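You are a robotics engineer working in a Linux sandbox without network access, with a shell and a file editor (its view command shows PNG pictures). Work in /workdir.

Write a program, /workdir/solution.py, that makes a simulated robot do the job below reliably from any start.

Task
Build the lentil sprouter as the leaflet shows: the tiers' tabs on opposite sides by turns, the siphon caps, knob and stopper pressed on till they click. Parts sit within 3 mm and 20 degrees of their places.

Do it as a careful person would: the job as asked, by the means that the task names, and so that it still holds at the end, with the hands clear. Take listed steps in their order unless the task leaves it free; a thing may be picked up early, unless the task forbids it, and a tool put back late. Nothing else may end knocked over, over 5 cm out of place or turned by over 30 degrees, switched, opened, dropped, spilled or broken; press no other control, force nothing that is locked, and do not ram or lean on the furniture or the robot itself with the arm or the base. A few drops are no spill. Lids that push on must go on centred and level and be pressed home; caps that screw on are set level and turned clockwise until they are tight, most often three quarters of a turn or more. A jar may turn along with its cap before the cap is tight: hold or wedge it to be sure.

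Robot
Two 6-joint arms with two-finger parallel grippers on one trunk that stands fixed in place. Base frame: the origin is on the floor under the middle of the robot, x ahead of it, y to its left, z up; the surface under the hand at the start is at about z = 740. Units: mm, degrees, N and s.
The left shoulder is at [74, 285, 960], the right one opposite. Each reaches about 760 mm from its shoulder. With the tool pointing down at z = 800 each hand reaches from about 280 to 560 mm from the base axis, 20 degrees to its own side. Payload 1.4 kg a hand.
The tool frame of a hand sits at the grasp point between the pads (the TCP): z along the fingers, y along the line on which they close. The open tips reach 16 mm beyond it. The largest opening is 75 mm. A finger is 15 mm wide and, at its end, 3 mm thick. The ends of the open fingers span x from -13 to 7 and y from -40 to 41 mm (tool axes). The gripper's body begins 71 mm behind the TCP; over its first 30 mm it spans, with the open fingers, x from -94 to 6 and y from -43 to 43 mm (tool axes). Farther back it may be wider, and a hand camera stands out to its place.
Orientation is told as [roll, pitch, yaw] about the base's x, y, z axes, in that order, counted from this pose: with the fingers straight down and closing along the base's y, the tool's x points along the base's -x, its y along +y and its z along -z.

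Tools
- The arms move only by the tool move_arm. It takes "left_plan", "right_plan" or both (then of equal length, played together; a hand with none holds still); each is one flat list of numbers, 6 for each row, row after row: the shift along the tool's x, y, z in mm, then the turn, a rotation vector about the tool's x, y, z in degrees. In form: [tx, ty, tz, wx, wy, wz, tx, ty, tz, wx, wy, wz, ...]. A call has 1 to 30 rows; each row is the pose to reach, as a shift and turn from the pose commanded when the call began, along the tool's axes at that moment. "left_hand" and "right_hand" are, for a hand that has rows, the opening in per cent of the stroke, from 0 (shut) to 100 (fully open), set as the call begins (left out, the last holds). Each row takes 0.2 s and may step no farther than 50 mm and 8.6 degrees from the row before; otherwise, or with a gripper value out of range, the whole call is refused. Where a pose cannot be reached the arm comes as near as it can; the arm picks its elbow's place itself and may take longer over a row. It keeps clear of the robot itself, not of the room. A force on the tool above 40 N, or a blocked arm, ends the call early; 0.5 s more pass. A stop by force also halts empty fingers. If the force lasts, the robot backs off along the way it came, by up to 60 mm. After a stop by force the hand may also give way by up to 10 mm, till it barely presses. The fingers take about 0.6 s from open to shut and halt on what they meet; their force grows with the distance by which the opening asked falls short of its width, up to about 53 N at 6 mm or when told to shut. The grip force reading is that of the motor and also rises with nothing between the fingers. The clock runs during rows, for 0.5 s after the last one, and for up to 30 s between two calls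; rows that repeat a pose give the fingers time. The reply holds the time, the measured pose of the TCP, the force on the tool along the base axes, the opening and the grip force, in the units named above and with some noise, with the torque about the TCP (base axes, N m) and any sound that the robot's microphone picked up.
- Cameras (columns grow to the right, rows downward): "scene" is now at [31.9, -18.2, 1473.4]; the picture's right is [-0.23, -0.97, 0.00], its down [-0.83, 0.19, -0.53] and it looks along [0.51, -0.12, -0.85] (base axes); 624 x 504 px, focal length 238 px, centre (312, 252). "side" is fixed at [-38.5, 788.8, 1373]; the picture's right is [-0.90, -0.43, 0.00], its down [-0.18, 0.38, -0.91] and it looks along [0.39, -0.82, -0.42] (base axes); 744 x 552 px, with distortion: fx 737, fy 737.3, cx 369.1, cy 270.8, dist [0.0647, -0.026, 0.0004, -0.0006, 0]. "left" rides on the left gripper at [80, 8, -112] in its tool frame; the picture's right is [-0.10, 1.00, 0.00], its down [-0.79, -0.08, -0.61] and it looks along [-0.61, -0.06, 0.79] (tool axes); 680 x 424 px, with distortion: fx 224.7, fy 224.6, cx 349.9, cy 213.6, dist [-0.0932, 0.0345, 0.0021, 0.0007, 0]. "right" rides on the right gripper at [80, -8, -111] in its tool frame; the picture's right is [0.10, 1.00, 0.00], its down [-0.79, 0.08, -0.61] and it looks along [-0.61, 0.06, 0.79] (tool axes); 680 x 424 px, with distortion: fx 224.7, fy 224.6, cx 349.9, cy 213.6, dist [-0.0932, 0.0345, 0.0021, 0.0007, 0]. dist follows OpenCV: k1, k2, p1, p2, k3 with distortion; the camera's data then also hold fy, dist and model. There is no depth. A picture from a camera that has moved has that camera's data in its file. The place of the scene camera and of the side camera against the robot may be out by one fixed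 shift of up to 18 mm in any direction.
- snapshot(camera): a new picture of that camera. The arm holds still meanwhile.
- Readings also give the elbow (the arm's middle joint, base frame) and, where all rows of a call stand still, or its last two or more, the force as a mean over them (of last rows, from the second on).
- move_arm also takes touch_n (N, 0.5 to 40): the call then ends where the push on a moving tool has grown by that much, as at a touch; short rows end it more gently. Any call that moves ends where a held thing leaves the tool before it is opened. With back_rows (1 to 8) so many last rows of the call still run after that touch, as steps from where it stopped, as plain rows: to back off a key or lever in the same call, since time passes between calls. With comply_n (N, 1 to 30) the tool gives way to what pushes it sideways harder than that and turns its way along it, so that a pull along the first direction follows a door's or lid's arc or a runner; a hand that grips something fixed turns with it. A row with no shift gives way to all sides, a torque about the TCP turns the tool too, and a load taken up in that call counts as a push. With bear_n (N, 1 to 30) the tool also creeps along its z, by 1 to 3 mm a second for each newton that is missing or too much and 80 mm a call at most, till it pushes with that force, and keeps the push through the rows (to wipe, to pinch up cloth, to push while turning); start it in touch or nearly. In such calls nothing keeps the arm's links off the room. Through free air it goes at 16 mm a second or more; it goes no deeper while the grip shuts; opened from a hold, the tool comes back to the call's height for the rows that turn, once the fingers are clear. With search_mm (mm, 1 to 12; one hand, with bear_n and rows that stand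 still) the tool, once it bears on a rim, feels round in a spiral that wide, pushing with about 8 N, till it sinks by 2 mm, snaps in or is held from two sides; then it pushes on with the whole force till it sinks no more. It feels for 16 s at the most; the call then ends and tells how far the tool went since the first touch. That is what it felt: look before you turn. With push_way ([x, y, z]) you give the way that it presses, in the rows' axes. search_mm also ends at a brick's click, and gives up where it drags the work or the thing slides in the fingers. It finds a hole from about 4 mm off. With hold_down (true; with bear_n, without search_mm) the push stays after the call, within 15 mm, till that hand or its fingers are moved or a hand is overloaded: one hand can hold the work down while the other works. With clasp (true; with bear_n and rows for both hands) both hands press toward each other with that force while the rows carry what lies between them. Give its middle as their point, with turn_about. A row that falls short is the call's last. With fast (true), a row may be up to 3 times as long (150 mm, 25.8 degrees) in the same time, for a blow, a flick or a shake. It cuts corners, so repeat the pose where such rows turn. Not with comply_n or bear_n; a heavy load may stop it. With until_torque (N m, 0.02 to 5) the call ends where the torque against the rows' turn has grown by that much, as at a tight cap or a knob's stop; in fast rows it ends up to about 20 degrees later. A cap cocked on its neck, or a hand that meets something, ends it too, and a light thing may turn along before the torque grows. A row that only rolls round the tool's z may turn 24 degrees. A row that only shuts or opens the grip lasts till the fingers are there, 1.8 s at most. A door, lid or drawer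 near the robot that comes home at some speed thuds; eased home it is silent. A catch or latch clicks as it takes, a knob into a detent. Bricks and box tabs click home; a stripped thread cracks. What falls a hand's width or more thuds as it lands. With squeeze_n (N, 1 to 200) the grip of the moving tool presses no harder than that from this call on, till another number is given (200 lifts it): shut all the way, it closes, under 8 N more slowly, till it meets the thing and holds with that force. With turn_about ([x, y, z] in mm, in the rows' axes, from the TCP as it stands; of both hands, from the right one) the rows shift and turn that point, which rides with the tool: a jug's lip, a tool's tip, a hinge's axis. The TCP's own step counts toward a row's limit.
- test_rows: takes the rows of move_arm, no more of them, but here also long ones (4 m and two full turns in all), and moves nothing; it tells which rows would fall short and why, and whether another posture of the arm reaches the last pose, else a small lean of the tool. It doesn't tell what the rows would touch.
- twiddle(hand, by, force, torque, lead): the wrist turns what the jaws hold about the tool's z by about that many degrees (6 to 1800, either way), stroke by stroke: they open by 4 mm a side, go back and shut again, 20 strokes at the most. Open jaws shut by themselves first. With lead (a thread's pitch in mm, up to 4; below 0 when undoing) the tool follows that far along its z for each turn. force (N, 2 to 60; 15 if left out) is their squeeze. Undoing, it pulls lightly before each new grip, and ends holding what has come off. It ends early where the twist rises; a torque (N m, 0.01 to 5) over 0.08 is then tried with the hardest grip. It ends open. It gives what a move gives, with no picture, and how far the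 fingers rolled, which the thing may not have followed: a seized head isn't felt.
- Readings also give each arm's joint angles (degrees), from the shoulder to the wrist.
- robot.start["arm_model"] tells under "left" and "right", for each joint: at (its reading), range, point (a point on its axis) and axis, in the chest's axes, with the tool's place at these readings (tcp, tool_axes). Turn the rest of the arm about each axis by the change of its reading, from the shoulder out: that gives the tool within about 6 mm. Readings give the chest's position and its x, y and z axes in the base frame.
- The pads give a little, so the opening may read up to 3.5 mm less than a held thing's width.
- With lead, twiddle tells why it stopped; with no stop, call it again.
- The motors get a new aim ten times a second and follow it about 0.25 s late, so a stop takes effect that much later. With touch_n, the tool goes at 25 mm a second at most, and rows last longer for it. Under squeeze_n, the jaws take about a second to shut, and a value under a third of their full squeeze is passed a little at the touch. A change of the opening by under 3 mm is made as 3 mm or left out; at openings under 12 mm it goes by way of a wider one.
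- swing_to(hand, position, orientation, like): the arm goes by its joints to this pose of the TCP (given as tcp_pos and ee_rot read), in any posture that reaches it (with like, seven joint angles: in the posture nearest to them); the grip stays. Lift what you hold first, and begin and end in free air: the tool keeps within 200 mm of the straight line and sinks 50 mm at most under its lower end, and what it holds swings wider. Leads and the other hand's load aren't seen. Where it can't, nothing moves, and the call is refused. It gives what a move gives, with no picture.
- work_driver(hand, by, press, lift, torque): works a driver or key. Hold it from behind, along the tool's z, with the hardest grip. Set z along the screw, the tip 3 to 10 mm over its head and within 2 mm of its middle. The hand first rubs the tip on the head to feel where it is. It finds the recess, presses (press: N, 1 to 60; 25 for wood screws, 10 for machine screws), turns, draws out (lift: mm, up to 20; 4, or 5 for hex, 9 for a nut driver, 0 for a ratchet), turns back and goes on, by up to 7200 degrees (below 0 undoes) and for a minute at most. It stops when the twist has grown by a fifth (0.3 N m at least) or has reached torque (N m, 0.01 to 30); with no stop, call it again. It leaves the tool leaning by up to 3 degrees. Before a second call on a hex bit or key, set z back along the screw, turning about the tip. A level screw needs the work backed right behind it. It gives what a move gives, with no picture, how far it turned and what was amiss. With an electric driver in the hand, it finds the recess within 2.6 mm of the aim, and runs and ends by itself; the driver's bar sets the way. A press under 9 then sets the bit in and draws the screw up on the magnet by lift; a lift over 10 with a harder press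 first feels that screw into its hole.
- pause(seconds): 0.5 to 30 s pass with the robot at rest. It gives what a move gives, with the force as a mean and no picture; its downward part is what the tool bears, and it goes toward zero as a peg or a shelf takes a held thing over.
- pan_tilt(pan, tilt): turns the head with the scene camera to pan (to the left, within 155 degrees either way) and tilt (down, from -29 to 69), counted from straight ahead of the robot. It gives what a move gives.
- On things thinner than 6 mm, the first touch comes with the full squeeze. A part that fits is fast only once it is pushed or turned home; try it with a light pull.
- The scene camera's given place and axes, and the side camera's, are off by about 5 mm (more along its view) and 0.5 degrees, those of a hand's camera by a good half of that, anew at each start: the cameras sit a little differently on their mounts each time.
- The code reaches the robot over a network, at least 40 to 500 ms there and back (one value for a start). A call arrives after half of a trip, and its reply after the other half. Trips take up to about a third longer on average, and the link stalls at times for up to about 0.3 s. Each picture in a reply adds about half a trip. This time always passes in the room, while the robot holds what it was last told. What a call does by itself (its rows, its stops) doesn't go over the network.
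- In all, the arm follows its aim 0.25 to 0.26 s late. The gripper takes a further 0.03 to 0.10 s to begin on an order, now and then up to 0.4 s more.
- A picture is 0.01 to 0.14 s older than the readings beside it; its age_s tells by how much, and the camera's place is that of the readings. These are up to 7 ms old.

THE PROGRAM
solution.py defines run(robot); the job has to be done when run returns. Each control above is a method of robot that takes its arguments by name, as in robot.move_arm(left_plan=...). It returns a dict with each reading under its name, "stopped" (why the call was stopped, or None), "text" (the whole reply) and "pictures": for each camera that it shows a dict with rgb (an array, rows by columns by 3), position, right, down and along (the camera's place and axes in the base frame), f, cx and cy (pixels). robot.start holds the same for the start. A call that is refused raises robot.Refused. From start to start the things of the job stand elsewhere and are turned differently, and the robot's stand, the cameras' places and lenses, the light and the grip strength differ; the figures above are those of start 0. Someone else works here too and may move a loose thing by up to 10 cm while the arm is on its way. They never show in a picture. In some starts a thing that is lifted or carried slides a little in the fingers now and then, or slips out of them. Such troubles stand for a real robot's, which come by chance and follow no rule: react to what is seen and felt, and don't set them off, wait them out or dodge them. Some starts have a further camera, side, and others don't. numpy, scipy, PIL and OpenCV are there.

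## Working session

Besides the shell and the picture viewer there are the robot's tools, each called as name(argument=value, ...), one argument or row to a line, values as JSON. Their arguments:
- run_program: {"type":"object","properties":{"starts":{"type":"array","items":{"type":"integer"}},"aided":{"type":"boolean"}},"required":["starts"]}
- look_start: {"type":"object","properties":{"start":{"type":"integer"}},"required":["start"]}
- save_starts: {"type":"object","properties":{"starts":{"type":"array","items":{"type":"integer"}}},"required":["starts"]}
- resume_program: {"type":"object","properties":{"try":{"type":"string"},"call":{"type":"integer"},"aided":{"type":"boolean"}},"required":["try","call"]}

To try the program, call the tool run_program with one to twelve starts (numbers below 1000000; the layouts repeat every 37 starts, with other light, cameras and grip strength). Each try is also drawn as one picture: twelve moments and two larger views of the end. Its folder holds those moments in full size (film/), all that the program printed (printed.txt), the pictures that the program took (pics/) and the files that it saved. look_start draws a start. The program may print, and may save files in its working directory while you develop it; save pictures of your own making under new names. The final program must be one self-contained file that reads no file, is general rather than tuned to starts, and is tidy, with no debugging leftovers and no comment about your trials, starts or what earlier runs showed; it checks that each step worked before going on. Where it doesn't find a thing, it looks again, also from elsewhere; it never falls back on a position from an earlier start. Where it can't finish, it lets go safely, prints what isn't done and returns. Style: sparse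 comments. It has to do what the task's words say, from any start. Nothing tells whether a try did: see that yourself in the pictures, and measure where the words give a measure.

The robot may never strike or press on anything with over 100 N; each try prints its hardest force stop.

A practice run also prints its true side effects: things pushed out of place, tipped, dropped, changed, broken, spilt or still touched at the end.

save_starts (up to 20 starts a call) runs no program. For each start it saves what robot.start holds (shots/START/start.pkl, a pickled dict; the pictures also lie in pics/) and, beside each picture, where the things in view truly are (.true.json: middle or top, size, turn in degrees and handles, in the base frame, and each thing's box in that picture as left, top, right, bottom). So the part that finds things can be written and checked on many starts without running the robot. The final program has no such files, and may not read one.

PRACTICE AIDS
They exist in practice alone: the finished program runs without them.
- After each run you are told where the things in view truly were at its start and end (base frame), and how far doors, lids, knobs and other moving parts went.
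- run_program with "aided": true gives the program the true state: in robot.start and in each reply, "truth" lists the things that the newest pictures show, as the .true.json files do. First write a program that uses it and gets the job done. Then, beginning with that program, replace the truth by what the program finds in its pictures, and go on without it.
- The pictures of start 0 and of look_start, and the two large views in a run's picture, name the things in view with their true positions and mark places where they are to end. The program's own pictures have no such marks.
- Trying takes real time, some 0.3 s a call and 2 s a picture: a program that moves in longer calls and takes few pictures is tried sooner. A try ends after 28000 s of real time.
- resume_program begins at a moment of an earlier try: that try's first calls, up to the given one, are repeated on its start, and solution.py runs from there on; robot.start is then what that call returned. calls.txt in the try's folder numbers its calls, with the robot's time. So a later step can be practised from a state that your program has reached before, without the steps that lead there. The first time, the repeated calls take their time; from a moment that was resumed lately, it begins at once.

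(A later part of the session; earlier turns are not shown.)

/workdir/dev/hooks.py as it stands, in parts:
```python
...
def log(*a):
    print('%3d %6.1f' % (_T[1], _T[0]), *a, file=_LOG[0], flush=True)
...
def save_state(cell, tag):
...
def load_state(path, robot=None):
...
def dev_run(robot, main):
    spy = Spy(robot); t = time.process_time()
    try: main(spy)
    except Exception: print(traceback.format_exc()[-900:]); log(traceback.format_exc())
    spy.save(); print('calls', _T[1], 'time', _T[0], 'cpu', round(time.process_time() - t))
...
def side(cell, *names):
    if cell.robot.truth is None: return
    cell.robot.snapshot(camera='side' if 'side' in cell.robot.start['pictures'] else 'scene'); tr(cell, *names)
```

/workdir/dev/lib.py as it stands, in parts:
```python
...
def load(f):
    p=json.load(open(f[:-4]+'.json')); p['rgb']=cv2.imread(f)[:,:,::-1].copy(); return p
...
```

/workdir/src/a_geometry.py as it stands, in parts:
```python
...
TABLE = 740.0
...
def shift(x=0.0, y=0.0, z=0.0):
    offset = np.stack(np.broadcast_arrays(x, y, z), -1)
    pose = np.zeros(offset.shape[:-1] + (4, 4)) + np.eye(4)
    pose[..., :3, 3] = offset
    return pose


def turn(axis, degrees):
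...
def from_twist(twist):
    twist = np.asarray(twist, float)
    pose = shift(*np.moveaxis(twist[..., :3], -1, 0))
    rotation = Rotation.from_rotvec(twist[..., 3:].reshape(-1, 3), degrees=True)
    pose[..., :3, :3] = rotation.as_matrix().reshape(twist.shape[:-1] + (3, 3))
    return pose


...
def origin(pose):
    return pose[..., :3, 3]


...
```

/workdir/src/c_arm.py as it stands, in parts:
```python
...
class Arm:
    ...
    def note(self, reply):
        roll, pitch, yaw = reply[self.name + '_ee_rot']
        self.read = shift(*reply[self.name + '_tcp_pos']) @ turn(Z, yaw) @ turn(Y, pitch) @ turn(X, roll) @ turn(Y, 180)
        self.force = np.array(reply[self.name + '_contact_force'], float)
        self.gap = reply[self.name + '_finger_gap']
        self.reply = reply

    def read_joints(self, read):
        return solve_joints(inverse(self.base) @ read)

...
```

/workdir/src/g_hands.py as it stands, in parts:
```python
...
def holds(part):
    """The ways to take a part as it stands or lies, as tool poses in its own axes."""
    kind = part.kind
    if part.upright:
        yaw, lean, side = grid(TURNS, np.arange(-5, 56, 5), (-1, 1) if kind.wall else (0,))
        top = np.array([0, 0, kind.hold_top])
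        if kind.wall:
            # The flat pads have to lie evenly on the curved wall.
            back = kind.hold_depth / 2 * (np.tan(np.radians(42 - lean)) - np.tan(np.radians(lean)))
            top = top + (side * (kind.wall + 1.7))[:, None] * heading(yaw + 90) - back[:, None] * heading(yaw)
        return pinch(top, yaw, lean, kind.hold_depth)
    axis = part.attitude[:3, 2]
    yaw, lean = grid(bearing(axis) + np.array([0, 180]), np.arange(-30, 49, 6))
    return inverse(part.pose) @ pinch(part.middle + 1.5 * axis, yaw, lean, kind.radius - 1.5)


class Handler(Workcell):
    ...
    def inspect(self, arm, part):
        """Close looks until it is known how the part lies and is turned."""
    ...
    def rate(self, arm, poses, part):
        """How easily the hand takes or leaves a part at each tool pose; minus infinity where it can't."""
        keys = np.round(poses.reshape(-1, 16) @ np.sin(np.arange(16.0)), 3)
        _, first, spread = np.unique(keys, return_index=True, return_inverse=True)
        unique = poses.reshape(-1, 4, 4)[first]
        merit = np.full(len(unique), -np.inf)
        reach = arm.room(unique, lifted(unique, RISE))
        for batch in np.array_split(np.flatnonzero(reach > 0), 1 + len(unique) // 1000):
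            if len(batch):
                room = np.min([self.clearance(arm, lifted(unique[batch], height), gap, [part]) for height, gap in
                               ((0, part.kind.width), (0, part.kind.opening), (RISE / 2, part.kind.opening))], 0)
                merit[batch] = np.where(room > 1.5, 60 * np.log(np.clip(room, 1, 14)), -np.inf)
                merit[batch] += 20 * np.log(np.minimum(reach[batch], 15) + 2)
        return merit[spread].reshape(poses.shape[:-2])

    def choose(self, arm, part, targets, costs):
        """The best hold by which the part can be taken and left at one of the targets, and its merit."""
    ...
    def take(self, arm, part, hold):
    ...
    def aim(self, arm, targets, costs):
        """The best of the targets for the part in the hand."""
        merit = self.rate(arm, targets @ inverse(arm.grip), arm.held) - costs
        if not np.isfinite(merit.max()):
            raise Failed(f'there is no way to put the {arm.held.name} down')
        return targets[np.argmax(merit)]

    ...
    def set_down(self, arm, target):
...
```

```bash
cd /workdir/dev; cat hooks.py lib.py mk.py lg.sh x6.py x7.py truth.py
```

```text
# dev hooks
import pickle, sys, time, traceback
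np.set_printoptions(precision=2, suppress=True, linewidth=220)
_LOG = [None]; _T = [0.0, 0]
def log(*a):
    print('%3d %6.1f' % (_T[1], _T[0]), *a, file=_LOG[0], flush=True)
class Spy:
    def __init__(s, robot):
        s.r = robot; s.start = robot.start; s.Refused = robot.Refused; s.calls = []; s.truth = robot.start.get('truth')
        _LOG[0] = open('out.txt', 'w')
    def __getattr__(s, name):
        def call(**kw):
            r = getattr(s.r, name)(**kw); _T[1] += 1; _T[0] = r.get('time_s', _T[0])
            if r.get('truth') is not None: s.truth = r['truth']
            s.calls.append((name, kw, {k: (v if k != 'pictures' else {c: {a: b for a, b in p.items() if a != 'rgb'} for c, p in v.items()}) for k, v in r.items()}))
            return r
        return call
    def save(s):
        pickle.dump(({k: v for k, v in s.start.items() if k != 'pictures'}, s.calls), open('calls.pkl', 'wb'))
def save_state(cell, tag):
    robot = cell.robot; cell.robot = None; seen = [p.seen for p in cell.parts]; field = cell.room.field; cell.room.field = None
    for a in cell.arms: a.robot = None
    for p in cell.parts: p.seen = None
    class P(pickle.Pickler):
        def persistent_id(s, o): return o.__name__ if isinstance(o, type) and o.__name__ in globals() and globals()[o.__name__] is o and o.__module__ == Part.__module__ else next((k for k in ('BOWL','TIER','LID','CAP','KNOB','STOPPER') if globals()[k] is o), None)
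    with open('state_%03d_%s.pkl' % (_T[1], tag), 'wb') as f: P(f).dump(cell)
    cell.robot = robot; cell.room.field = field
    for a in cell.arms: a.robot = robot
    for p, s in zip(cell.parts, seen): p.seen = s
def load_state(path, robot=None):
    class U(pickle.Unpickler):
        def persistent_load(s, k): return globals()[k]
    cell = U(open(path, 'rb')).load(); cell.robot = robot; cell.room.build(cell.room.heights)
    _T[1] = int(path.split('state_')[1][:3])
    for a in cell.arms:
        a.robot = robot
        if robot and a.name + '_tcp_pos' in robot.start: a.note(robot.start)
    return cell
def dev_run(robot, main):
    spy = Spy(robot); t = time.process_time()
    try: main(spy)
    except Exception: print(traceback.format_exc()[-900:]); log(traceback.format_exc())
    spy.save(); print('calls', _T[1], 'time', _T[0], 'cpu', round(time.process_time() - t))
def tr(cell, *names):
    for t in cell.robot.truth or []:
        if any(all(w in t['name'] for w in n.split()) for n in names) and not ('lid' in names and 'knob' in t['name'] and 'knob' not in names): log('TRUTH', t['name'], np.array(t['centre']) - ('tier' in t['name']) * 10 * heading(t['yaw']), 'yaw', t['yaw'], 'tilt', t['tilt'], t['foot_top_z'])
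def side(cell, *names):
    if cell.robot.truth is None: return
    cell.robot.snapshot(camera='side' if 'side' in cell.robot.start['pictures'] else 'scene'); tr(cell, *names)
import glob,os,pickle,sys
for f in sorted(glob.glob('/workdir/src/[a-y]_*.py')): exec(compile(open(f).read(),f,'exec'))
np.set_printoptions(precision=2,suppress=True,linewidth=200)
import json
def load(f):
    p=json.load(open(f[:-4]+'.json')); p['rgb']=cv2.imread(f)[:,:,::-1].copy(); return p
def show(v,pts=(),box=None,sc=3,gain=150,rot=True,txt=''):
    im=np.clip(v.rgb[:,:,::-1]*gain,0,255).astype('uint8'); im=cv2.resize(im,None,fx=sc,fy=sc,interpolation=cv2.INTER_CUBIC)
    for k,c in enumerate(pts):
        c=np.asarray(c)
        if len(c)==0: continue
        if c.shape[-1]==3: c=v.pixels(c)
        for p in (c+0.5)*sc: cv2.circle(im,(int(p[0]),int(p[1])),1,[(255,255,0),(255,0,255),(0,255,255),(255,255,255)][k%4],-1 if sc>2 else 1)
    if box is not None:
        u,w,h=box; im=cv2.getRectSubPix(im,(int(w*sc),int(h*sc)),(float(np.clip(u[0],0,680)*sc),float(np.clip(u[1],0,424)*sc)))
    im=im[::-1,::-1].copy() if rot else im
    cv2.putText(im,txt,(3,14),0,.5,(255,255,255)); return im
def tile(ims,cols,out='/workdir/dev/a.png'):
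    ims=list(ims)
    while len(ims)%cols: ims.append(ims[0]*0)
    cv2.imwrite(out,np.vstack([np.hstack(ims[i:i+cols]) for i in range(0,len(ims),cols)]))
def log(*a): print(*a)
def true_feet(things):
    out={}
    for t in things:
        n=t['name']; c=np.array(t['centre'],float); c[2]=t['foot_top_z'][0]
        k=[k for k in ('green','yellow','orange spr','bowl','sprouter lid','siphon','knob','stopper') if k in n]
        if not k: continue
        k={'orange spr':'orange','sprouter lid':'lid','siphon':'cap'}.get(k[-1],k[-1])
        if 'tier' in n: c-=10*heading(t['yaw'])
        out.setdefault(k,[]).append((c,t['yaw'],t['tilt']))
    return out
_log=log
exec(open('/workdir/dev/hooks.py').read()); log=_log
def quiet():
    global log; log=lambda *a:None
def vw(cell,f,gap=75):
    arm=[a for a in cell.arms if f.endswith(a.name+'.png')][0]
    v=View(load(f),arm.tint); v.arm,v.q,v.gap=arm,arm.read_joints(v.pose@inverse(arm.mount)),gap; v.pose=arm.camera(v.q,arm.errors); return v
# mk.py main.py [final] : builds ../solution.py
import glob,sys,re
src=''.join(open(f).read() for f in sorted(glob.glob('/workdir/src/[a-y]_*.py')))
src+=open('/workdir/dev/hooks.py').read()+open(sys.argv[1]).read()
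open('/workdir/solution.py','w').write(src)
#!/bin/bash
# lg.sh RUN [from] [to] : compact log
f=$(ls -d /workdir/runs/$1*/out.txt | head -1)
grep -v -e '  sight' -e ' miss \[' -e 'travel ' -e '  play' -e '  find' -e '    turn' -e posture "$f" | awk -v a=${2:-0} -v b=${3:-99999} '$1+0>=a && $1+0<=b || $1 !~ /^[0-9]+$/' | cut -c1-${4:-190}
def main(robot):
    c = load_state('/workdir/runs/016_start2/state_033_over_green.pkl', robot)
    arm = c.arms[0]
    home = arm.pose
    def rep(tag, goal): log('RES', tag, origin(arm.pose - goal), 'dq', arm.q - arm.joints(goal))
    for rest in (0, 3):
        for rnd in range(2):
            arm.go(lifted(home, 22), 10)
            for h in (14, 8, 4, 1, -2, -5):
                arm.go(lifted(home, h), 6, rest=rest); rep('rest%d h%d' % (rest, h), lifted(home, h))
            for k in range(2):
                arm.note(robot.pause(seconds=1)); rep('pause', lifted(home, -5))
    for pace in (1.0, 2.0):
        for rnd in range(2):
            arm.go(lifted(home, 22), 10)
            for h in (14, 5, -5):
                arm.go(lifted(home, h), pace); rep('slow%d h%d' % (pace, h), lifted(home, h))
def run(robot): dev_run(robot, main)
def main(robot):
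    Builder(robot).build()
def run(robot): dev_run(robot, main)
import json,glob,pickle,numpy as np
def things(s):
    out=[]
    for f in sorted(glob.glob(f'/workdir/shots/{s}/pics/*.true.json')):
        for t in json.load(open(f))['things']:
            if not any(o['name']==t['name'] and o['centre']==t['centre'] for o in out): out.append(t)
    return out
def start(s): return pickle.load(open(f'/workdir/shots/{s}/start.pkl','rb'))
```

```bash
cd /workdir; grep RES runs/017_start2/out.txt | cut -c1-150; grep '  play' runs/017_start2/out.txt | head -8 | cut -c1-220
```

```text
 35   68.7 RES rest0 h14 [-1.06  0.1   1.55] dq [ 0.07 -0.07 -0.29  0.61  0.16  0.17]
 36   69.8 RES rest0 h8 [-0.91 -1.42 -2.59] dq [-0.07  0.49 -0.62  0.76  0.11  0.12]
 37   70.6 RES rest0 h4 [-0.06  0.18 -2.55] dq [ 0.06  0.47 -0.41  0.2   0.17  0.09]
 38   71.5 RES rest0 h1 [ 0.21 -1.28 -0.9 ] dq [-0.12 -0.05  0.3  -0.25  0.03  0.13]
 39   72.3 RES rest0 h-2 [-0.15  0.4   0.07] dq [ 0.06 -0.32  0.71 -0.62  0.06 -0.08]
 40   73.2 RES rest0 h-5 [0.94 1.12 4.82] dq [ 0.09 -0.36 -0.16  0.02  0.07 -0.06]
 41   74.8 RES pause [1.25 1.13 4.71] dq [ 0.05 -0.34 -0.15 -0.08 -0.04 -0.12]
 42   76.5 RES pause [1.25 1.23 4.71] dq [ 0.06 -0.33 -0.18 -0.07 -0.03 -0.11]
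 44   78.8 RES rest0 h14 [-1.34 -0.71 -1.12] dq [-0.02  0.05 -0.03  0.41 -0.01 -0.08]
 45   79.6 RES rest0 h8 [1.54 1.02 2.01] dq [ 0.02  0.96 -2.36  1.49 -0.09 -0.08]
 46   80.7 RES rest0 h4 [-1.84 -0.75 -5.51] dq [-0.02  0.24  0.5  -0.09 -0.06  0.1 ]
 47   81.5 RES rest0 h1 [ 0.45 -0.25  0.82] dq [-0.05 -0.6   1.18 -1.06 -0.05  0.07]
 48   82.4 RES rest0 h-2 [2.81 1.57 4.97] dq [ 0.06  0.02 -0.8  -0.02  0.08  0.05]
 49   83.5 RES rest0 h-5 [-2.13 -0.47 -3.94] dq [ 0.03 -0.16  1.03 -0.45 -0.    0.02]
 50   85.1 RES pause [-2.24 -0.48 -4.02] dq [ 0.06 -0.1   0.91 -0.32  0.1   0.07]
 51   86.8 RES pause [-2.24 -0.48 -4.02] dq [ 0.06 -0.1   0.91 -0.32  0.1   0.07]
 53   90.0 RES rest3 h14 [-3.   -1.15 -4.77] dq [ 0.01 -0.21  1.18 -0.22  0.07  0.1 ]
 54   91.4 RES rest3 h8 [1.09 0.17 2.32] dq [-0.04 -0.49  0.69 -0.8  -0.1  -0.19]
 55   93.1 RES rest3 h4 [0.36 0.91 2.48] dq [ 0.05 -0.04 -0.43  0.29 -0.1  -0.26]
 56   94.5 RES rest3 h1 [0.88 1.11 1.06] dq [ 0.05  0.17 -0.51  0.14 -0.08 -0.06]
 57   96.0 RES rest3 h-2 [-2.99 -1.1  -6.16] dq [-0.01  0.22  0.56  0.15 -0.08 -0.04]
 58   97.4 RES rest3 h-5 [2.78 1.46 5.  ] dq [ 0.05  0.37 -1.6   0.71  0.12  0.25]
 59   99.1 RES pause [1.2  0.52 2.25] dq [ 0.    0.21 -0.85  0.48  0.04  0.27]
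 60  100.7 RES pause [1.2  0.52 2.25] dq [ 0.    0.21 -0.85  0.48  0.04  0.27]
 62  103.6 RES rest3 h14 [-0.82 -0.28  2.01] dq [ 0.01 -0.41  0.35  0.08  0.05  0.15]
 63  105.3 RES rest3 h8 [0.79 0.23 1.8 ] dq [-0.01  0.35 -1.09  0.74 -0.01 -0.01]
 64  106.7 RES rest3 h4 [-1.25 -0.94 -4.8 ] dq [-0.02  0.42  0.02  0.18  0.08  0.08]
 65  108.2 RES rest3 h1 [0.49 0.31 0.39] dq [ 0.06  0.07 -0.13 -0.06  0.21  0.04]
 66  109.6 RES rest3 h-2 [-0.06 -0.99 -0.1 ] dq [-0.13 -0.13  0.23 -0.11 -0.25 -0.29]
 67  111.1 RES rest3 h-5 [0.74 1.01 2.55] dq [ 0.05 -0.12 -0.22  0.02 -0.09 -0.19]
 68  112.7 RES pause [0.74 1.01 2.55] dq [ 0.05 -0.12 -0.22  0.02 -0.09 -0.19]
 69  114.4 RES pause [0.65 0.91 2.45] dq [ 0.04 -0.17 -0.1  -0.05 -0.1  -0.2 ]
 71  117.7 RES slow1 h14 [-1.43 -1.12 -2.3 ] dq [-0.06  0.13  0.03  0.37 -0.07 -0.13]
 72  119.7 RES slow1 h5 [1.38 0.23 4.71] dq [ 0.01  0.55 -2.11  1.52  0.15 -0.01]
 73  123.4 RES slow1 h-5 [-1.08  0.54 -1.44] dq [ 0.15  0.2  -0.17  0.31  0.27  0.05]
 75  127.5 RES slow1 h14 [-2.16 -1.31 -2.83] dq [-0.03 -0.57  1.62 -0.74  0.01 -0.08]
 76  129.5 RES slow1 h5 [1.57 0.42 1.51] dq [-0.03  0.9  -2.14  1.35 -0.05 -0.03]
 77  132.6 RES slow1 h-5 [-1.94 -0.86 -4.13] dq [ 0.01 -0.04  0.82 -0.31  0.07  0.03]
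 79  136.1 RES slow2 h14 [-0.34 -1.08 -0.06] dq [-0.1   0.1  -0.29  0.43 -0.07 -0.02]
 80  137.7 RES slow2 h5 [-1.8   0.24 -0.6 ] dq [ 0.07  0.31 -0.76  1.12 -0.05  0.03]
 81  139.5 RES slow2 h-5 [-0.65  0.66 -4.8 ] dq [ 0.04  0.19  0.63 -0.65 -0.1   0.2 ]
 83  143.0 RES slow2 h14 [-0.12 -0.86 -0.09] dq [-0.1  -0.08  0.14  0.01 -0.07  0.11]
 84  144.8 RES slow2 h5 [-1.37  0.27 -1.05] dq [ 0.05  0.03  0.01  0.34 -0.03  0.16]
 85  146.5 RES slow2 h-5 [ 0.42 -0.    1.  ] dq [ 0.03  0.13 -0.45  0.3   0.15 -0.  ]
 34   67.5   play right 3 {} -> [ 664.64 -128.51  878.59] err [-4.98  2.01 -2.29 -0.5  -0.65  0.41] F [-1.4 -0.8 -1.3] gap 3.2 None None []
 35   68.7   play right 3 {} -> [ 661.26 -129.34  866.98] err [-0.39 -0.13 -1.78  0.2   0.1   0.01] F [ 0.5  0.3 -0.1] gap 3.2 None None []
 36   69.8   play right 2 {} -> [ 661.4  -130.86  856.84] err [ 2.05 -1.81  1.57  0.46  0.41 -0.1 ] F [1.3 0.6 0.3] gap 3.2 None None []
 37   70.6   play right 1 {} -> [ 662.25 -129.25  852.88] err [ 1.94 -0.02  1.74  0.23  0.11 -0.06] F [ 4.1  1.1 -1.7] gap 3.2 None None []
 38   71.5   play right 1 {} -> [ 662.52 -130.71  851.53] err [ 0.13 -1.21  1.03  0.11 -0.02  0.21] F [ 3.1  1.5 -1.1] gap 3.2 None None []
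 39   72.3   play right 1 {} -> [ 662.17 -129.04  849.51] err [ 0.17  0.31 -0.28 -0.1  -0.2  -0.02] F [ 3.5  1.9 -1.1] gap 3.2 None None []
 40   73.2   play right 1 {} -> [ 663.26 -128.31  851.26] err [-3.76  1.73 -2.99 -0.26 -0.41  0.09] F [-1.8 -1.2 -0.8] gap 3.2 None None []
 43   77.7   play right 3 {} -> [ 662.56 -129.98  873.21] err [-0.16 -0.47  0.39 -0.13 -0.11  0.06] F [-3.  -1.9 -1.9] gap 3.2 None None []
```

View /workdir/start0/pics/000_side.png

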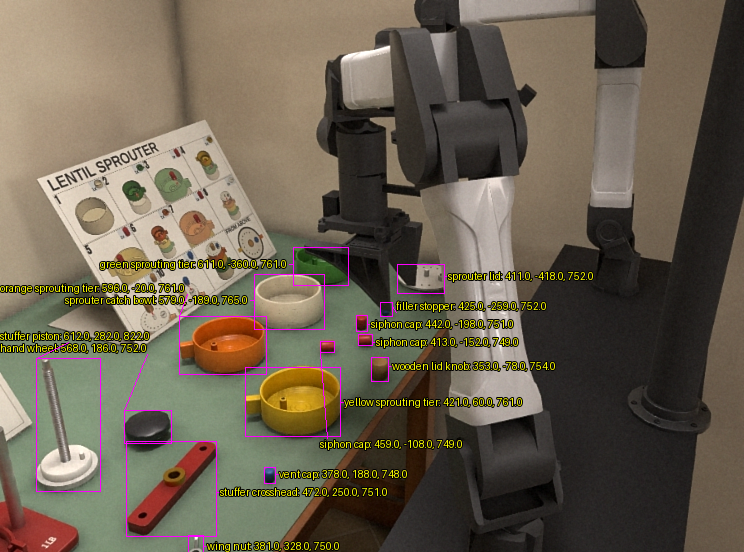

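```bash
cd /workdir/dev; cat > a1.py <<'E'
exec(open('lib.py').read())
c=load_state('/workdir/runs/016_start2/state_033_over_green.pkl'); arm=c.arms[0]
st,calls=pickle.load(open('/workdir/runs/017_start2/calls.pkl','rb'))
arm.note(st); cmd=arm.read.copy(); qp=arm.q; cp=arm.q
for n,kw,r in calls:
    if n=='move_arm':
        rows=np.array(kw['right_plan']).reshape(-1,6); cmd=cmd@from_twist(rows[-1])
    arm.note(r); qc=arm.read_joints(cmd)
    print(n[:4], 'dcmd',(qc-cp)[:4],'dq',(arm.q-qp)[:4],'e',(arm.q-qc)[:5],'exyz',origin(arm.read-cmd), 'F',arm.force)
    qp=arm.q; cp=qc
print(arm.q, r['right_joint angles'])
E
python a1.py
```

```text
move dcmd [-0.01 -0.22 -4.57  4.79] dq [-0.03 -0.59 -4.63  4.3 ] e [-0.02 -0.37 -0.05 -0.49 -0.07] exyz [2.3  0.84 5.31] F [-1.4 -0.8 -1.3]
move dcmd [ 0.02  0.31  1.99 -1.39] dq [ 0.09  0.28  1.61 -0.74] e [ 0.06 -0.4  -0.43  0.16  0.09] exyz [1.47 1.05 6.77] F [ 0.5  0.3 -0.1]
move dcmd [-0.07  0.14  1.53 -1.9 ] dq [-0.14  0.63  0.91 -1.14] e [-0.01  0.09 -1.05  0.92  0.2 ] exyz [ 0.69 -0.3   4.09] F [1.3 0.6 0.3]
move dcmd [ 0.07 -0.39  1.33 -1.58] dq [ 0.13  0.05  0.97 -1.4 ] e [ 0.05  0.53 -1.41  1.1   0.37] exyz [ 0.67 -0.1   1.5 ] F [ 4.1  1.1 -1.7]
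move dcmd [-0.06 -0.37  0.91 -0.79] dq [-0.17 -0.44  1.26 -1.06] e [-0.07  0.46 -1.06  0.83  0.41] exyz [ 0.86 -1.4   0.6 ] F [ 3.1  1.5 -1.1]
move dcmd [ 0.12  0.13  0.22 -0.36] dq [ 0.18 -0.19  0.93 -0.97] e [-0.01  0.14 -0.35  0.21  0.47] exyz [ 0.69 -1.    0.7 ] F [ 3.5  1.9 -1.1]
move dcmd [-0.06  0.41 -0.21  0.02] dq [ 0.03  0.06 -0.38  0.04] e [ 0.07 -0.22 -0.51  0.23  0.54] exyz [1.64 0.09 5.59] F [-1.8 -1.2 -0.8]
paus dcmd [0. 0. 0. 0.] dq [-0.03  0.02  0.01 -0.1 ] e [ 0.04 -0.21 -0.5   0.13  0.43] exyz [1.94 0.09 5.49] F [-2.5 -0.8 -0.7]
paus dcmd [0. 0. 0. 0.] dq [ 0.01  0.02 -0.03  0.02] e [ 0.05 -0.19 -0.53  0.15  0.44] exyz [1.94 0.19 5.49] F [-2.5 -0.1 -1.3]
move dcmd [-0.08 -0.04 -5.23  5.84] dq [-0.15 -0.37 -4.47  5.21] e [-0.02 -0.52  0.22 -0.48  0.34] exyz [ 1.84 -0.41  5.28] F [-3.  -1.9 -1.9]
move dcmd [ 0.08  0.27  1.16 -1.23] dq [ 0.06  0.36  1.06 -0.79] e [-0.04 -0.43  0.12 -0.04  0.33] exyz [ 0.64 -1.06  4.09] F [-2.9 -1.4 -0.4]
move dcmd [ 0.02  0.01  1.28 -1.71] dq [ 0.04  0.97 -1.09 -0.22] e [-0.02  0.53 -2.24  1.46  0.25] exyz [ 2.32 -0.05  6.1 ] F [-2.6 -1.4 -0.7]
move dcmd [-0.02 -0.76  2.89 -2.22] dq [-0.04 -0.65  3.63 -2.42] e [-0.04  0.64 -1.51  1.25  0.18] exyz [ 0.51 -0.74  0.5 ] F [ 3.3  0.4 -0.7]
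move dcmd [ 0.03 -0.17  0.05 -0.52] dq [-0.03 -0.76  1.22 -1.58] e [-0.1   0.05 -0.34  0.19  0.13] exyz [ 0.92 -1.04  1.39] F [ 3.2  0.7 -0.3]
move dcmd [ 0.06  0.67 -0.64  0.44] dq [ 0.12  0.7  -1.46  0.44] e [-0.04  0.08 -1.15  0.18  0.22] exyz [3.75 0.47 6.49] F [-4.4 -1.2 -0.3]
move dcmd [-0.06  0.07  1.3  -0.57] dq [-0.03 -0.09  2.33 -1.02] e [-0.01 -0.09 -0.12 -0.26  0.21] exyz [1.72 0.13 2.42] F [ 1.1  1.6 -1.1]
paus dcmd [0. 0. 0. 0.] dq [ 0.03  0.07 -0.12  0.13] e [ 0.02 -0.02 -0.25 -0.13  0.31] exyz [1.62 0.13 2.32] F [ 1.7  0.6 -0.3]
paus dcmd [0. 0. 0. 0.] dq [0. 0. 0. 0.] e [ 0.02 -0.02 -0.25 -0.13  0.31] exyz [1.62 0.13 2.32] F [ 1.3  0.6 -0.6]
move dcmd [-0.07 -0.19 -6.48  6.18] dq [-0.1   0.48 -8.35  7.15] e [-0.01  0.65 -2.12  0.83  0.41] exyz [3.62 0.25 5.46] F [2.2 1.1 0.5]
move dcmd [ 0.03 -0.67  3.69 -2.78] dq [ 0.05 -0.98  5.06 -3.1 ] e [ 0.    0.34 -0.74  0.51  0.47] exyz [ 0.76 -0.74  0.53] F [ 2.3  0.9 -0.3]
move dcmd [-0.01  0.28  0.06 -1.07] dq [-0.04 -0.22  0.75 -1.88] e [-0.04 -0.16 -0.05 -0.29  0.38] exyz [ 1.8  -0.66  2.94] F [-1.   0.4 -1.2]
move dcmd [ 0.04  0.55  0.12 -0.06] dq [ 0.09  0.53 -0.35  0.25] e [ 0.02 -0.17 -0.53  0.02  0.27] exyz [2.24 0.28 5.43] F [ 0.6 -0.2 -0.3]
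move dcmd [-0.05  0.11  0.98 -0.91] dq [-0.    0.28  0.47 -0.76] e [ 0.07  0.   -1.04  0.16  0.19] exyz [3.2  1.4  6.53] F [-2.2 -1.1 -0.1]
move dcmd [-0.05 -0.08  1.01 -0.74] dq [-0.06  0.13  1.58 -0.59] e [ 0.05  0.22 -0.47  0.31  0.11] exyz [0.28 0.41 0.2 ] F [ 3.4  0.9 -1.1]
move dcmd [ 0.02 -0.12 -0.06 -0.75] dq [ 0.06  0.25 -1.66 -0.04] e [ 0.1   0.59 -2.08  1.02  0.23] exyz [3.12 1.8  5.3 ] F [2.8 1.8 0. ]
paus dcmd [0. 0. 0. 0.] dq [-0.05 -0.16  0.75 -0.23] e [ 0.05  0.43 -1.32  0.79  0.15] exyz [1.52 0.9  2.5 ] F [ 1.7  1.4 -0.4]
paus dcmd [0. 0. 0. 0.] dq [0. 0. 0. 0.] e [ 0.05  0.43 -1.32  0.79  0.15] exyz [1.52 0.9  2.5 ] F [ 0.7  0.8 -0.1]
move dcmd [-0.01 -0.69 -4.37  5.21] dq [ 0.02 -1.03 -3.59  4.5 ] e [ 0.08  0.09 -0.54  0.08  0.2 ] exyz [1.42 1.17 2.6 ] F [-0.8 -1.2 -0.8]
move dcmd [-0.03  0.41  0.9  -1.05] dq [-0.02  0.02  1.22 -0.95] e [ 0.09 -0.31 -0.22  0.18  0.25] exyz [0.67 0.94 4.61] F [ 1.4  0.2 -0.6]
move dcmd [-0.    0.47  0.92 -1.4 ] dq [-0.01  0.83 -0.2  -0.65] e [ 0.08  0.05 -1.34  0.93  0.24] exyz [1.58 1.21 6.42] F [-1.1 -0.7 -0.5]
move dcmd [ 0.01 -0.24  1.78 -1.54] dq [-0.01  0.14  1.87 -1.4 ] e [ 0.06  0.43 -1.25  1.07  0.32] exyz [0.4  0.36 1.51] F [ 2.2  0.7 -0.5]
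move dcmd [ 0.02 -0.34  0.51 -0.78] dq [ 0.09 -0.28  0.39 -0.85] e [ 0.13  0.49 -1.36  0.99  0.54] exyz [0.9  0.64 1.92] F [ 3.   0.2 -0.4]
move dcmd [-0.06  0.03  0.62 -0.52] dq [-0.19 -0.11  0.88 -0.65] e [-0.    0.35 -1.1   0.87  0.3 ] exyz [ 0.82 -0.35  1.81] F [ 1.3  0.6 -1.5]
move dcmd [ 0.13  0.23  0.26 -0.49] dq [ 0.18  0.11  0.04 -0.47] e [ 0.04  0.23 -1.32  0.89  0.21] exyz [1.58 0.65 4.41] F [ 0.3 -0.6 -0.9]
paus dcmd [0. 0. 0. 0.] dq [0. 0. 0. 0.] e [ 0.04  0.23 -1.32  0.89  0.21] exyz [1.58 0.65 4.41] F [-0.6  0.  -0.8]
paus dcmd [0. 0. 0. 0.] dq [-0.01 -0.05  0.12 -0.07] e [ 0.04  0.18 -1.2   0.81  0.2 ] exyz [1.48 0.55 4.31] F [ 0.1  0.2 -0.5]
move dcmd [-0.06 -0.34 -5.06  5.72] dq [-0.06 -0.74 -3.81  4.37] e [ 0.03 -0.22  0.06 -0.53  0.12] exyz [1.94 0.93 3.21] F [-1.2  0.1 -1.3]
move dcmd [ 0.01  0.48  0.41 -0.4 ] dq [-0.05  0.64  0.37  0.01] e [-0.03 -0.06  0.02 -0.13  0.04] exyz [ 0.61 -0.09  0.81] F [ 2.7  1.  -0.7]
move dcmd [ 0.06 -0.03  1.82 -2.32] dq [ 0.08  0.54 -0.31 -0.78] e [-0.01  0.51 -2.11  1.41  0.19] exyz [2.09 0.13 5.52] F [-1.4 -0.4 -0.3]
move dcmd [-0.01 -0.13  3.57 -3.41] dq [ 0.14 -0.08  3.68 -3.23] e [ 0.14  0.56 -2.    1.58  0.46] exyz [1.1  0.74 4.01] F [ 1.1 -0.8 -1. ]
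move dcmd [-0.17 -0.86 -4.7   5.22] dq [-0.21 -1.58 -3.41  3.52] e [ 0.1  -0.16 -0.71 -0.12  0.46] exyz [2.98 0.88 6.92] F [ 1.3  0.4 -0.1]
move dcmd [0.06 0.95 0.1  0.08] dq [ 0.02  0.41  1.64 -0.61] e [ 0.06 -0.69  0.83 -0.81  0.47] exyz [ 0.96 -0.36  3.99] F [ 1.7  0.6 -0.4]
move dcmd [ 0.04  0.67  0.25 -1.21] dq [ 0.01  1.59 -1.94  0.16] e [ 0.02  0.23 -1.36  0.56  0.42] exyz [2.71 0.04 5.52] F [-2.  -0.4 -1.6]
move dcmd [ 0.04 -0.56  3.76 -3.3 ] dq [ 0.04 -0.67  4.71 -3.68] e [ 0.03  0.12 -0.41  0.18  0.48] exyz [ 0.88 -0.78  1.29] F [ 3.4  1.3 -0.9]
move dcmd [-0.04 -0.37 -6.17  6.06] dq [-0.02 -0.73 -6.24  5.64] e [ 0.04 -0.24 -0.47 -0.24  0.47] exyz [2.75 0.09 6.51] F [-2.8 -1.2 -1.2]
move dcmd [ 0.01  0.35  1.9  -1.4 ] dq [-0.1   0.48  1.55 -0.95] e [-0.06 -0.12 -0.82  0.21  0.4 ] exyz [ 2.66 -0.98  6.38] F [-2.6 -0.6 -1.6]
move dcmd [ 0.11  0.03  2.08 -2.35] dq [ 0.17  0.33  1.35 -1.24] e [-0.    0.18 -1.56  1.32  0.35] exyz [ 1.04 -0.68  5.68] F [-1.4 -0.7 -0.7]
move dcmd [-0.06  0.07  2.32 -3.05] dq [-0.02  0.15  3.15 -3.79] e [ 0.04  0.27 -0.73  0.58  0.25] exyz [ 0.41 -0.04  0.88] F [-0.2 -0.1 -1.1]
move dcmd [-0.06 -0.67 -5.84  6.33] dq [-0.02 -0.77 -6.3   6.16] e [ 0.07  0.17 -1.2   0.41  0.29] exyz [2.4  1.14 5.39] F [1.4 0.9 0. ]
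move dcmd [-0.03  0.2   2.08 -1.56] dq [-0.12  0.11  2.24 -1.55] e [-0.02  0.08 -1.05  0.42  0.21] exyz [2.43 0.36 5.26] F [-2.8 -0.4 -0.8]
move dcmd [ 0.1   0.2   1.68 -1.95] dq [ 0.15  0.23  1.69 -1.61] e [ 0.03  0.11 -1.04  0.76  0.19] exyz [1.21 0.73 4.17] F [ 2.4  1.4 -1.6]
move dcmd [-0.05  0.27  1.7  -2.34] dq [-0.02  0.38  1.29 -2.07] e [ 0.06  0.21 -1.44  1.04  0.35] exyz [1.7  0.78 5.17] F [2.5 0.6 0.2]
[ 19.53  63.35  45.21  31.73 115.29  33.26] [19.5, 63.4, 0.0, 45.0, 31.9, 115.3, 33.3]
```

```bash
cd /workdir/dev; cat > x8.py <<'E'
def main(robot):
    c = load_state('/workdir/runs/016_start2/state_015_stock.pkl', robot)
    arm = c.arms[0]
    c.inspect(arm, c.bowl)
    log('bowl', c.bowl.middle, c.sites(c.bowl))
    sites = c.sites(c.bowl)
    targets = shift(sites[:, 0], sites[:, 1], TABLE)[:, None] @ turn(Z, np.array([-10, 0, 10.])) @ c.bowl.attitude
    costs = (-sites[:, 3:] / 2 + np.array([5, 0, 5])).ravel()
    targets = targets.reshape(-1, 4, 4)
    merit, hold = c.choose(arm, c.bowl, targets, costs)
    c.take(arm, c.bowl, hold)
    side(c, 'bowl')
    c.set_down(arm, c.aim(arm, targets, costs))
    c.inspect(arm, c.bowl)
    log('bowl', c.bowl.middle)
    save_state(c, 'moved')
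def run(robot): dev_run(robot, main)
E
python mk.py x8.py
```

```text
(no output)
```

resume_program(
  try="016_start2",
  call=15,
  aided=true,
)

```text
start 2: the program ran to its end; ended at 32 s after 2 calls; force stops 0; side effects: none; picture: runs/018_start2/film.png
truly, at the start (base frame, mm): sprouter catch bowl middle [649.0, -189.0, 765.0], turned -89.0 degrees; green sprouting tier middle [682.0, -360.0, 761.0], turned -9.0 degrees; yellow sprouting tier middle [497.0, 58.0, 761.0], turned 58.0 degrees; orange sprouting tier middle [675.0, -11.0, 761.0], turned 6.0 degrees; sprouter lid middle [507.0, -381.0, 752.0], turned -69.0 degrees; siphon cap middle [463.0, -172.0, 749.0], turned -164.0 degrees; siphon cap middle [582.0, -272.0, 751.0], turned -109.0 degrees; siphon cap middle [453.0, -244.0, 749.0], turned -149.0 degrees; wooden lid knob middle [400.0, -151.0, 754.0], turned -168.0 degrees; filler stopper middle [428.0, -279.0, 752.0], turned 11.0 degrees; vent cap middle [449.0, 188.0, 748.0], turned -89.0 degrees; wing nut middle [452.0, 328.0, 750.0], turned -59.0 degrees; stuffer crosshead middle [543.0, 250.0, 751.0], turned -85.0 degrees
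truly, at the end (base frame, mm): sprouter catch bowl middle [649.0, -189.0, 765.0], turned -89.0 degrees; green sprouting tier middle [682.0, -360.0, 761.0], turned -9.0 degrees; yellow sprouting tier middle [497.0, 58.0, 761.0], turned 58.0 degrees; orange sprouting tier middle [675.0, -11.0, 761.0], turned 6.0 degrees; sprouter lid middle [507.0, -381.0, 752.0], turned -69.0 degrees; siphon cap middle [463.0, -172.0, 749.0], turned -164.0 degrees; siphon cap middle [582.0, -272.0, 751.0], turned -109.0 degrees; siphon cap middle [453.0, -244.0, 749.0], turned -149.0 degrees; wooden lid knob middle [400.0, -151.0, 754.0], turned -168.0 degrees; filler stopper middle [428.0, -279.0, 752.0], turned 11.0 degrees; leaflet middle [898.0, -185.0, 873.0], turned -89.0 degrees; hand wheel middle [639.0, 186.0, 752.0], turned -89.0 degrees; wing nut middle [451.0, 413.0, 750.0], turned -119.0 degrees; wing nut middle [452.0, 328.0, 750.0], turned -59.0 degrees; vent cap middle [449.0, 188.0, 748.0], turned -89.0 degrees; stuffing nozzle middle [480.0, 514.0, 751.0], turned -89.0 degrees
Traceback (most recent call last):
  File "solution.py", line 1481, in dev_run
    try: main(spy)
         ~~~~^^^^^
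  File "solution.py", line 1500, in main
    c.take(arm, c.bowl, hold)
    ~~~~~~^^^^^^^^^^^^^^^^^^^
  File "solution.py", line 1204, in take
    self.travel(arm, lifted(planned @ hold, RISE), kind.opening)
    ~~~~~~~~~~~^^^^^^^^^^^^^^^^^^^^^^^^^^^^^^^^^^^^^^^^^^^^^^^^^
  File "solution.py", line 791, in travel
    raise Failed('a pose is out of reach')
<run_path>.Failed: a pose is out of reach

calls 17 time 31.9 cpu 1
```

```bash
cd /workdir; cat runs/018_start2/out.txt | grep -v sight | cut -c1-250 | head -30; cd dev; cat lay.py
```

```text
 15    0.0 travel right [ 645.4  -180.03  866.39] [10.32 65.98 30.76 51.4  89.27  4.02] cost 203 room 48 17
 16   31.9   play right 18 {} -> [ 644.29 -180.6   861.48] err [ 3.64 -0.6   3.64  0.26  0.67 -0.74] F [ 2.3  0.6 -0.1] gap 75.2 None None []
 17   31.9   look right 3 wobble [ 0.84 -0.81 -0.8   0.22  0.13 -0.01] miss [-0.19 -0.22  0.27  0.01  0.04  0.07 -0.26  0.33 -0.22]
 17   31.9 bowl [ 644.41 -180.38  764.96] [[ 480.    -78.    746.    -23.6 ]
 [ 570.   -150.    746.    -24.63]
 [ 534.   -114.    746.    -33.43]]
 17   31.9 choose right bowl 146 merit 251 of 454, cost 12 lean 20 [  13.58     nan     nan     nan   77.91 -143.03] [  18.37     nan     nan     nan   76.52 -138.33]
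 17   31.9 Traceback (most recent call last):
  File "solution.py", line 1481, in dev_run
    try: main(spy)
         ~~~~^^^^^
  File "solution.py", line 1500, in main
    c.take(arm, c.bowl, hold)
    ~~~~~~^^^^^^^^^^^^^^^^^^^
  File "solution.py", line 1204, in take
    self.travel(arm, lifted(planned @ hold, RISE), kind.opening)
    ~~~~~~~~~~~^^^^^^^^^^^^^^^^^^^^^^^^^^^^^^^^^^^^^^^^^^^^^^^^^
  File "solution.py", line 791, in travel
    raise Failed('a pose is out of reach')
<run_path>.Failed: a pose is out of reach

import truth,numpy as np,cv2,sys
ims=[]
S=0.36
col={'green':(0,160,0),'yellow':(0,220,220),'orange':(0,120,255),'bowl':(160,160,160),'lid':(255,255,255),'siphon':(0,0,255),'knob':(80,140,190),'stopper':(255,80,0)}
for s in range(37):
    im=np.zeros((int(620*S),int(900*S),3),'uint8')+40
    P=lambda p:(int((400-p[1])*S),int((780-p[0])*S))
    for b in (300,-300):
        for r in (400,500): cv2.circle(im,P((60,b)),int(r*S),(70,70,70),1)
    row=[]
    for t in truth.things(s):
        n=t['name']; c=np.array(t['centre'][:2]); a=np.radians(t['yaw']); d=np.array([np.cos(a),np.sin(a)])
        k=[k for k in col if k in n]; k=k[-1] if k else None
        if k is None:
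            e=np.array([-d[1],d[0]]); w,h=np.array(t['size'][:2])/2
            cv2.polylines(im,[np.array([P(c+d*w*i+e*h*j) for i,j in((1,1),(1,-1),(-1,-1),(-1,1))])],True,(200,0,200),1); continue
        if 'tier' in n: c=c-10*d; cv2.line(im,P(c+55*d),P(c+75*d),col[k],3)
        if k=='lid': cv2.circle(im,P(c+36*d),3,col[k],1)
        cv2.circle(im,P(c),int(t['size'][1]/2*S),col[k],-1 if t['size'][1]<50 else 1)
        if t['tilt']>45: cv2.circle(im,P(c),6,(255,255,255),1)
        if k in('bowl','green','yellow','orange','lid'): row.append((k,int(t['yaw'])))
    cv2.putText(im,str(s),(3,14),0,0.5,(255,255,255),1); im[-1]=255; im[:,-1]=255
    ims.append(im); print(s,sorted(row))
while len(ims)%5: ims.append(ims[0]*0)
cv2.imwrite('a.png',np.vstack([np.hstack(ims[i:i+5]) for i in range(0,40,5)]))
```

```bash
cd /workdir; python - <<'E'
import re
p='src/g_hands.py'; s=open(p).read()
s=s.replace("""        keys = np.round(poses.reshape(-1, 16) @ np.sin(np.arange(16.0)), 3)
        _, first, spread = np.unique(keys, return_index=True, return_inverse=True)
""","""        keys = np.round(1000 * poses.reshape(-1, 16) + 0.123).astype(int)
        _, first, spread = np.unique(keys, axis=0, return_index=True, return_inverse=True)
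""").replace("return merit[spread].reshape","return merit[spread.ravel()].reshape")
s=s.replace("back = kind.hold_depth / 2 * (","back = (kind.hold_depth - 6) / 2 * (")
open(p,'w').write(s)
E
cd dev; python mk.py x8.py
```

```text
(no output)
```

resume_program(
  try="016_start2",
  call=15,
  aided=true,
)

```text
start 2: the program ran to its end; ended at 58 s after 23 calls; force stops 0; side effects: none; picture: runs/019_start2/film.png
truly, at the start (base frame, mm): sprouter catch bowl middle [649.0, -189.0, 765.0], turned -89.0 degrees; green sprouting tier middle [682.0, -360.0, 761.0], turned -9.0 degrees; yellow sprouting tier middle [497.0, 58.0, 761.0], turned 58.0 degrees; orange sprouting tier middle [675.0, -11.0, 761.0], turned 6.0 degrees; sprouter lid middle [507.0, -381.0, 752.0], turned -69.0 degrees; siphon cap middle [463.0, -172.0, 749.0], turned -164.0 degrees; siphon cap middle [582.0, -272.0, 751.0], turned -109.0 degrees; siphon cap middle [453.0, -244.0, 749.0], turned -149.0 degrees; wooden lid knob middle [400.0, -151.0, 754.0], turned -168.0 degrees; filler stopper middle [428.0, -279.0, 752.0], turned 11.0 degrees; vent cap middle [449.0, 188.0, 748.0], turned -89.0 degrees; wing nut middle [452.0, 328.0, 750.0], turned -59.0 degrees; stuffer crosshead middle [543.0, 250.0, 751.0], turned -85.0 degrees
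truly, at the end (base frame, mm): sprouter catch bowl middle [490.0, -86.0, 765.0], turned -89.0 degrees; green sprouting tier middle [682.0, -360.0, 761.0], turned -9.0 degrees; yellow sprouting tier middle [497.0, 58.0, 761.0], turned 58.0 degrees; orange sprouting tier middle [675.0, -11.0, 761.0], turned 6.0 degrees; sprouter lid middle [507.0, -381.0, 752.0], turned -69.0 degrees; siphon cap middle [463.0, -172.0, 749.0], turned -164.0 degrees; siphon cap middle [582.0, -272.0, 751.0], turned -109.0 degrees; siphon cap middle [453.0, -244.0, 749.0], turned -149.0 degrees; wooden lid knob middle [400.0, -151.0, 754.0], turned -168.0 degrees; filler stopper middle [428.0, -279.0, 752.0], turned 11.0 degrees; vent cap middle [449.0, 188.0, 748.0], turned -89.0 degrees; hand wheel middle [639.0, 186.0, 752.0], turned -89.0 degrees; stuffer crosshead middle [543.0, 250.0, 751.0], turned -85.0 degrees; stuffer piston middle [683.0, 282.0, 822.0], turned -149.0 degrees; leaflet middle [898.0, -185.0, 873.0], turned -89.0 degrees; wing nut middle [452.0, 328.0, 750.0], turned -59.0 degrees
calls 38 time 57.3 cpu 1
```

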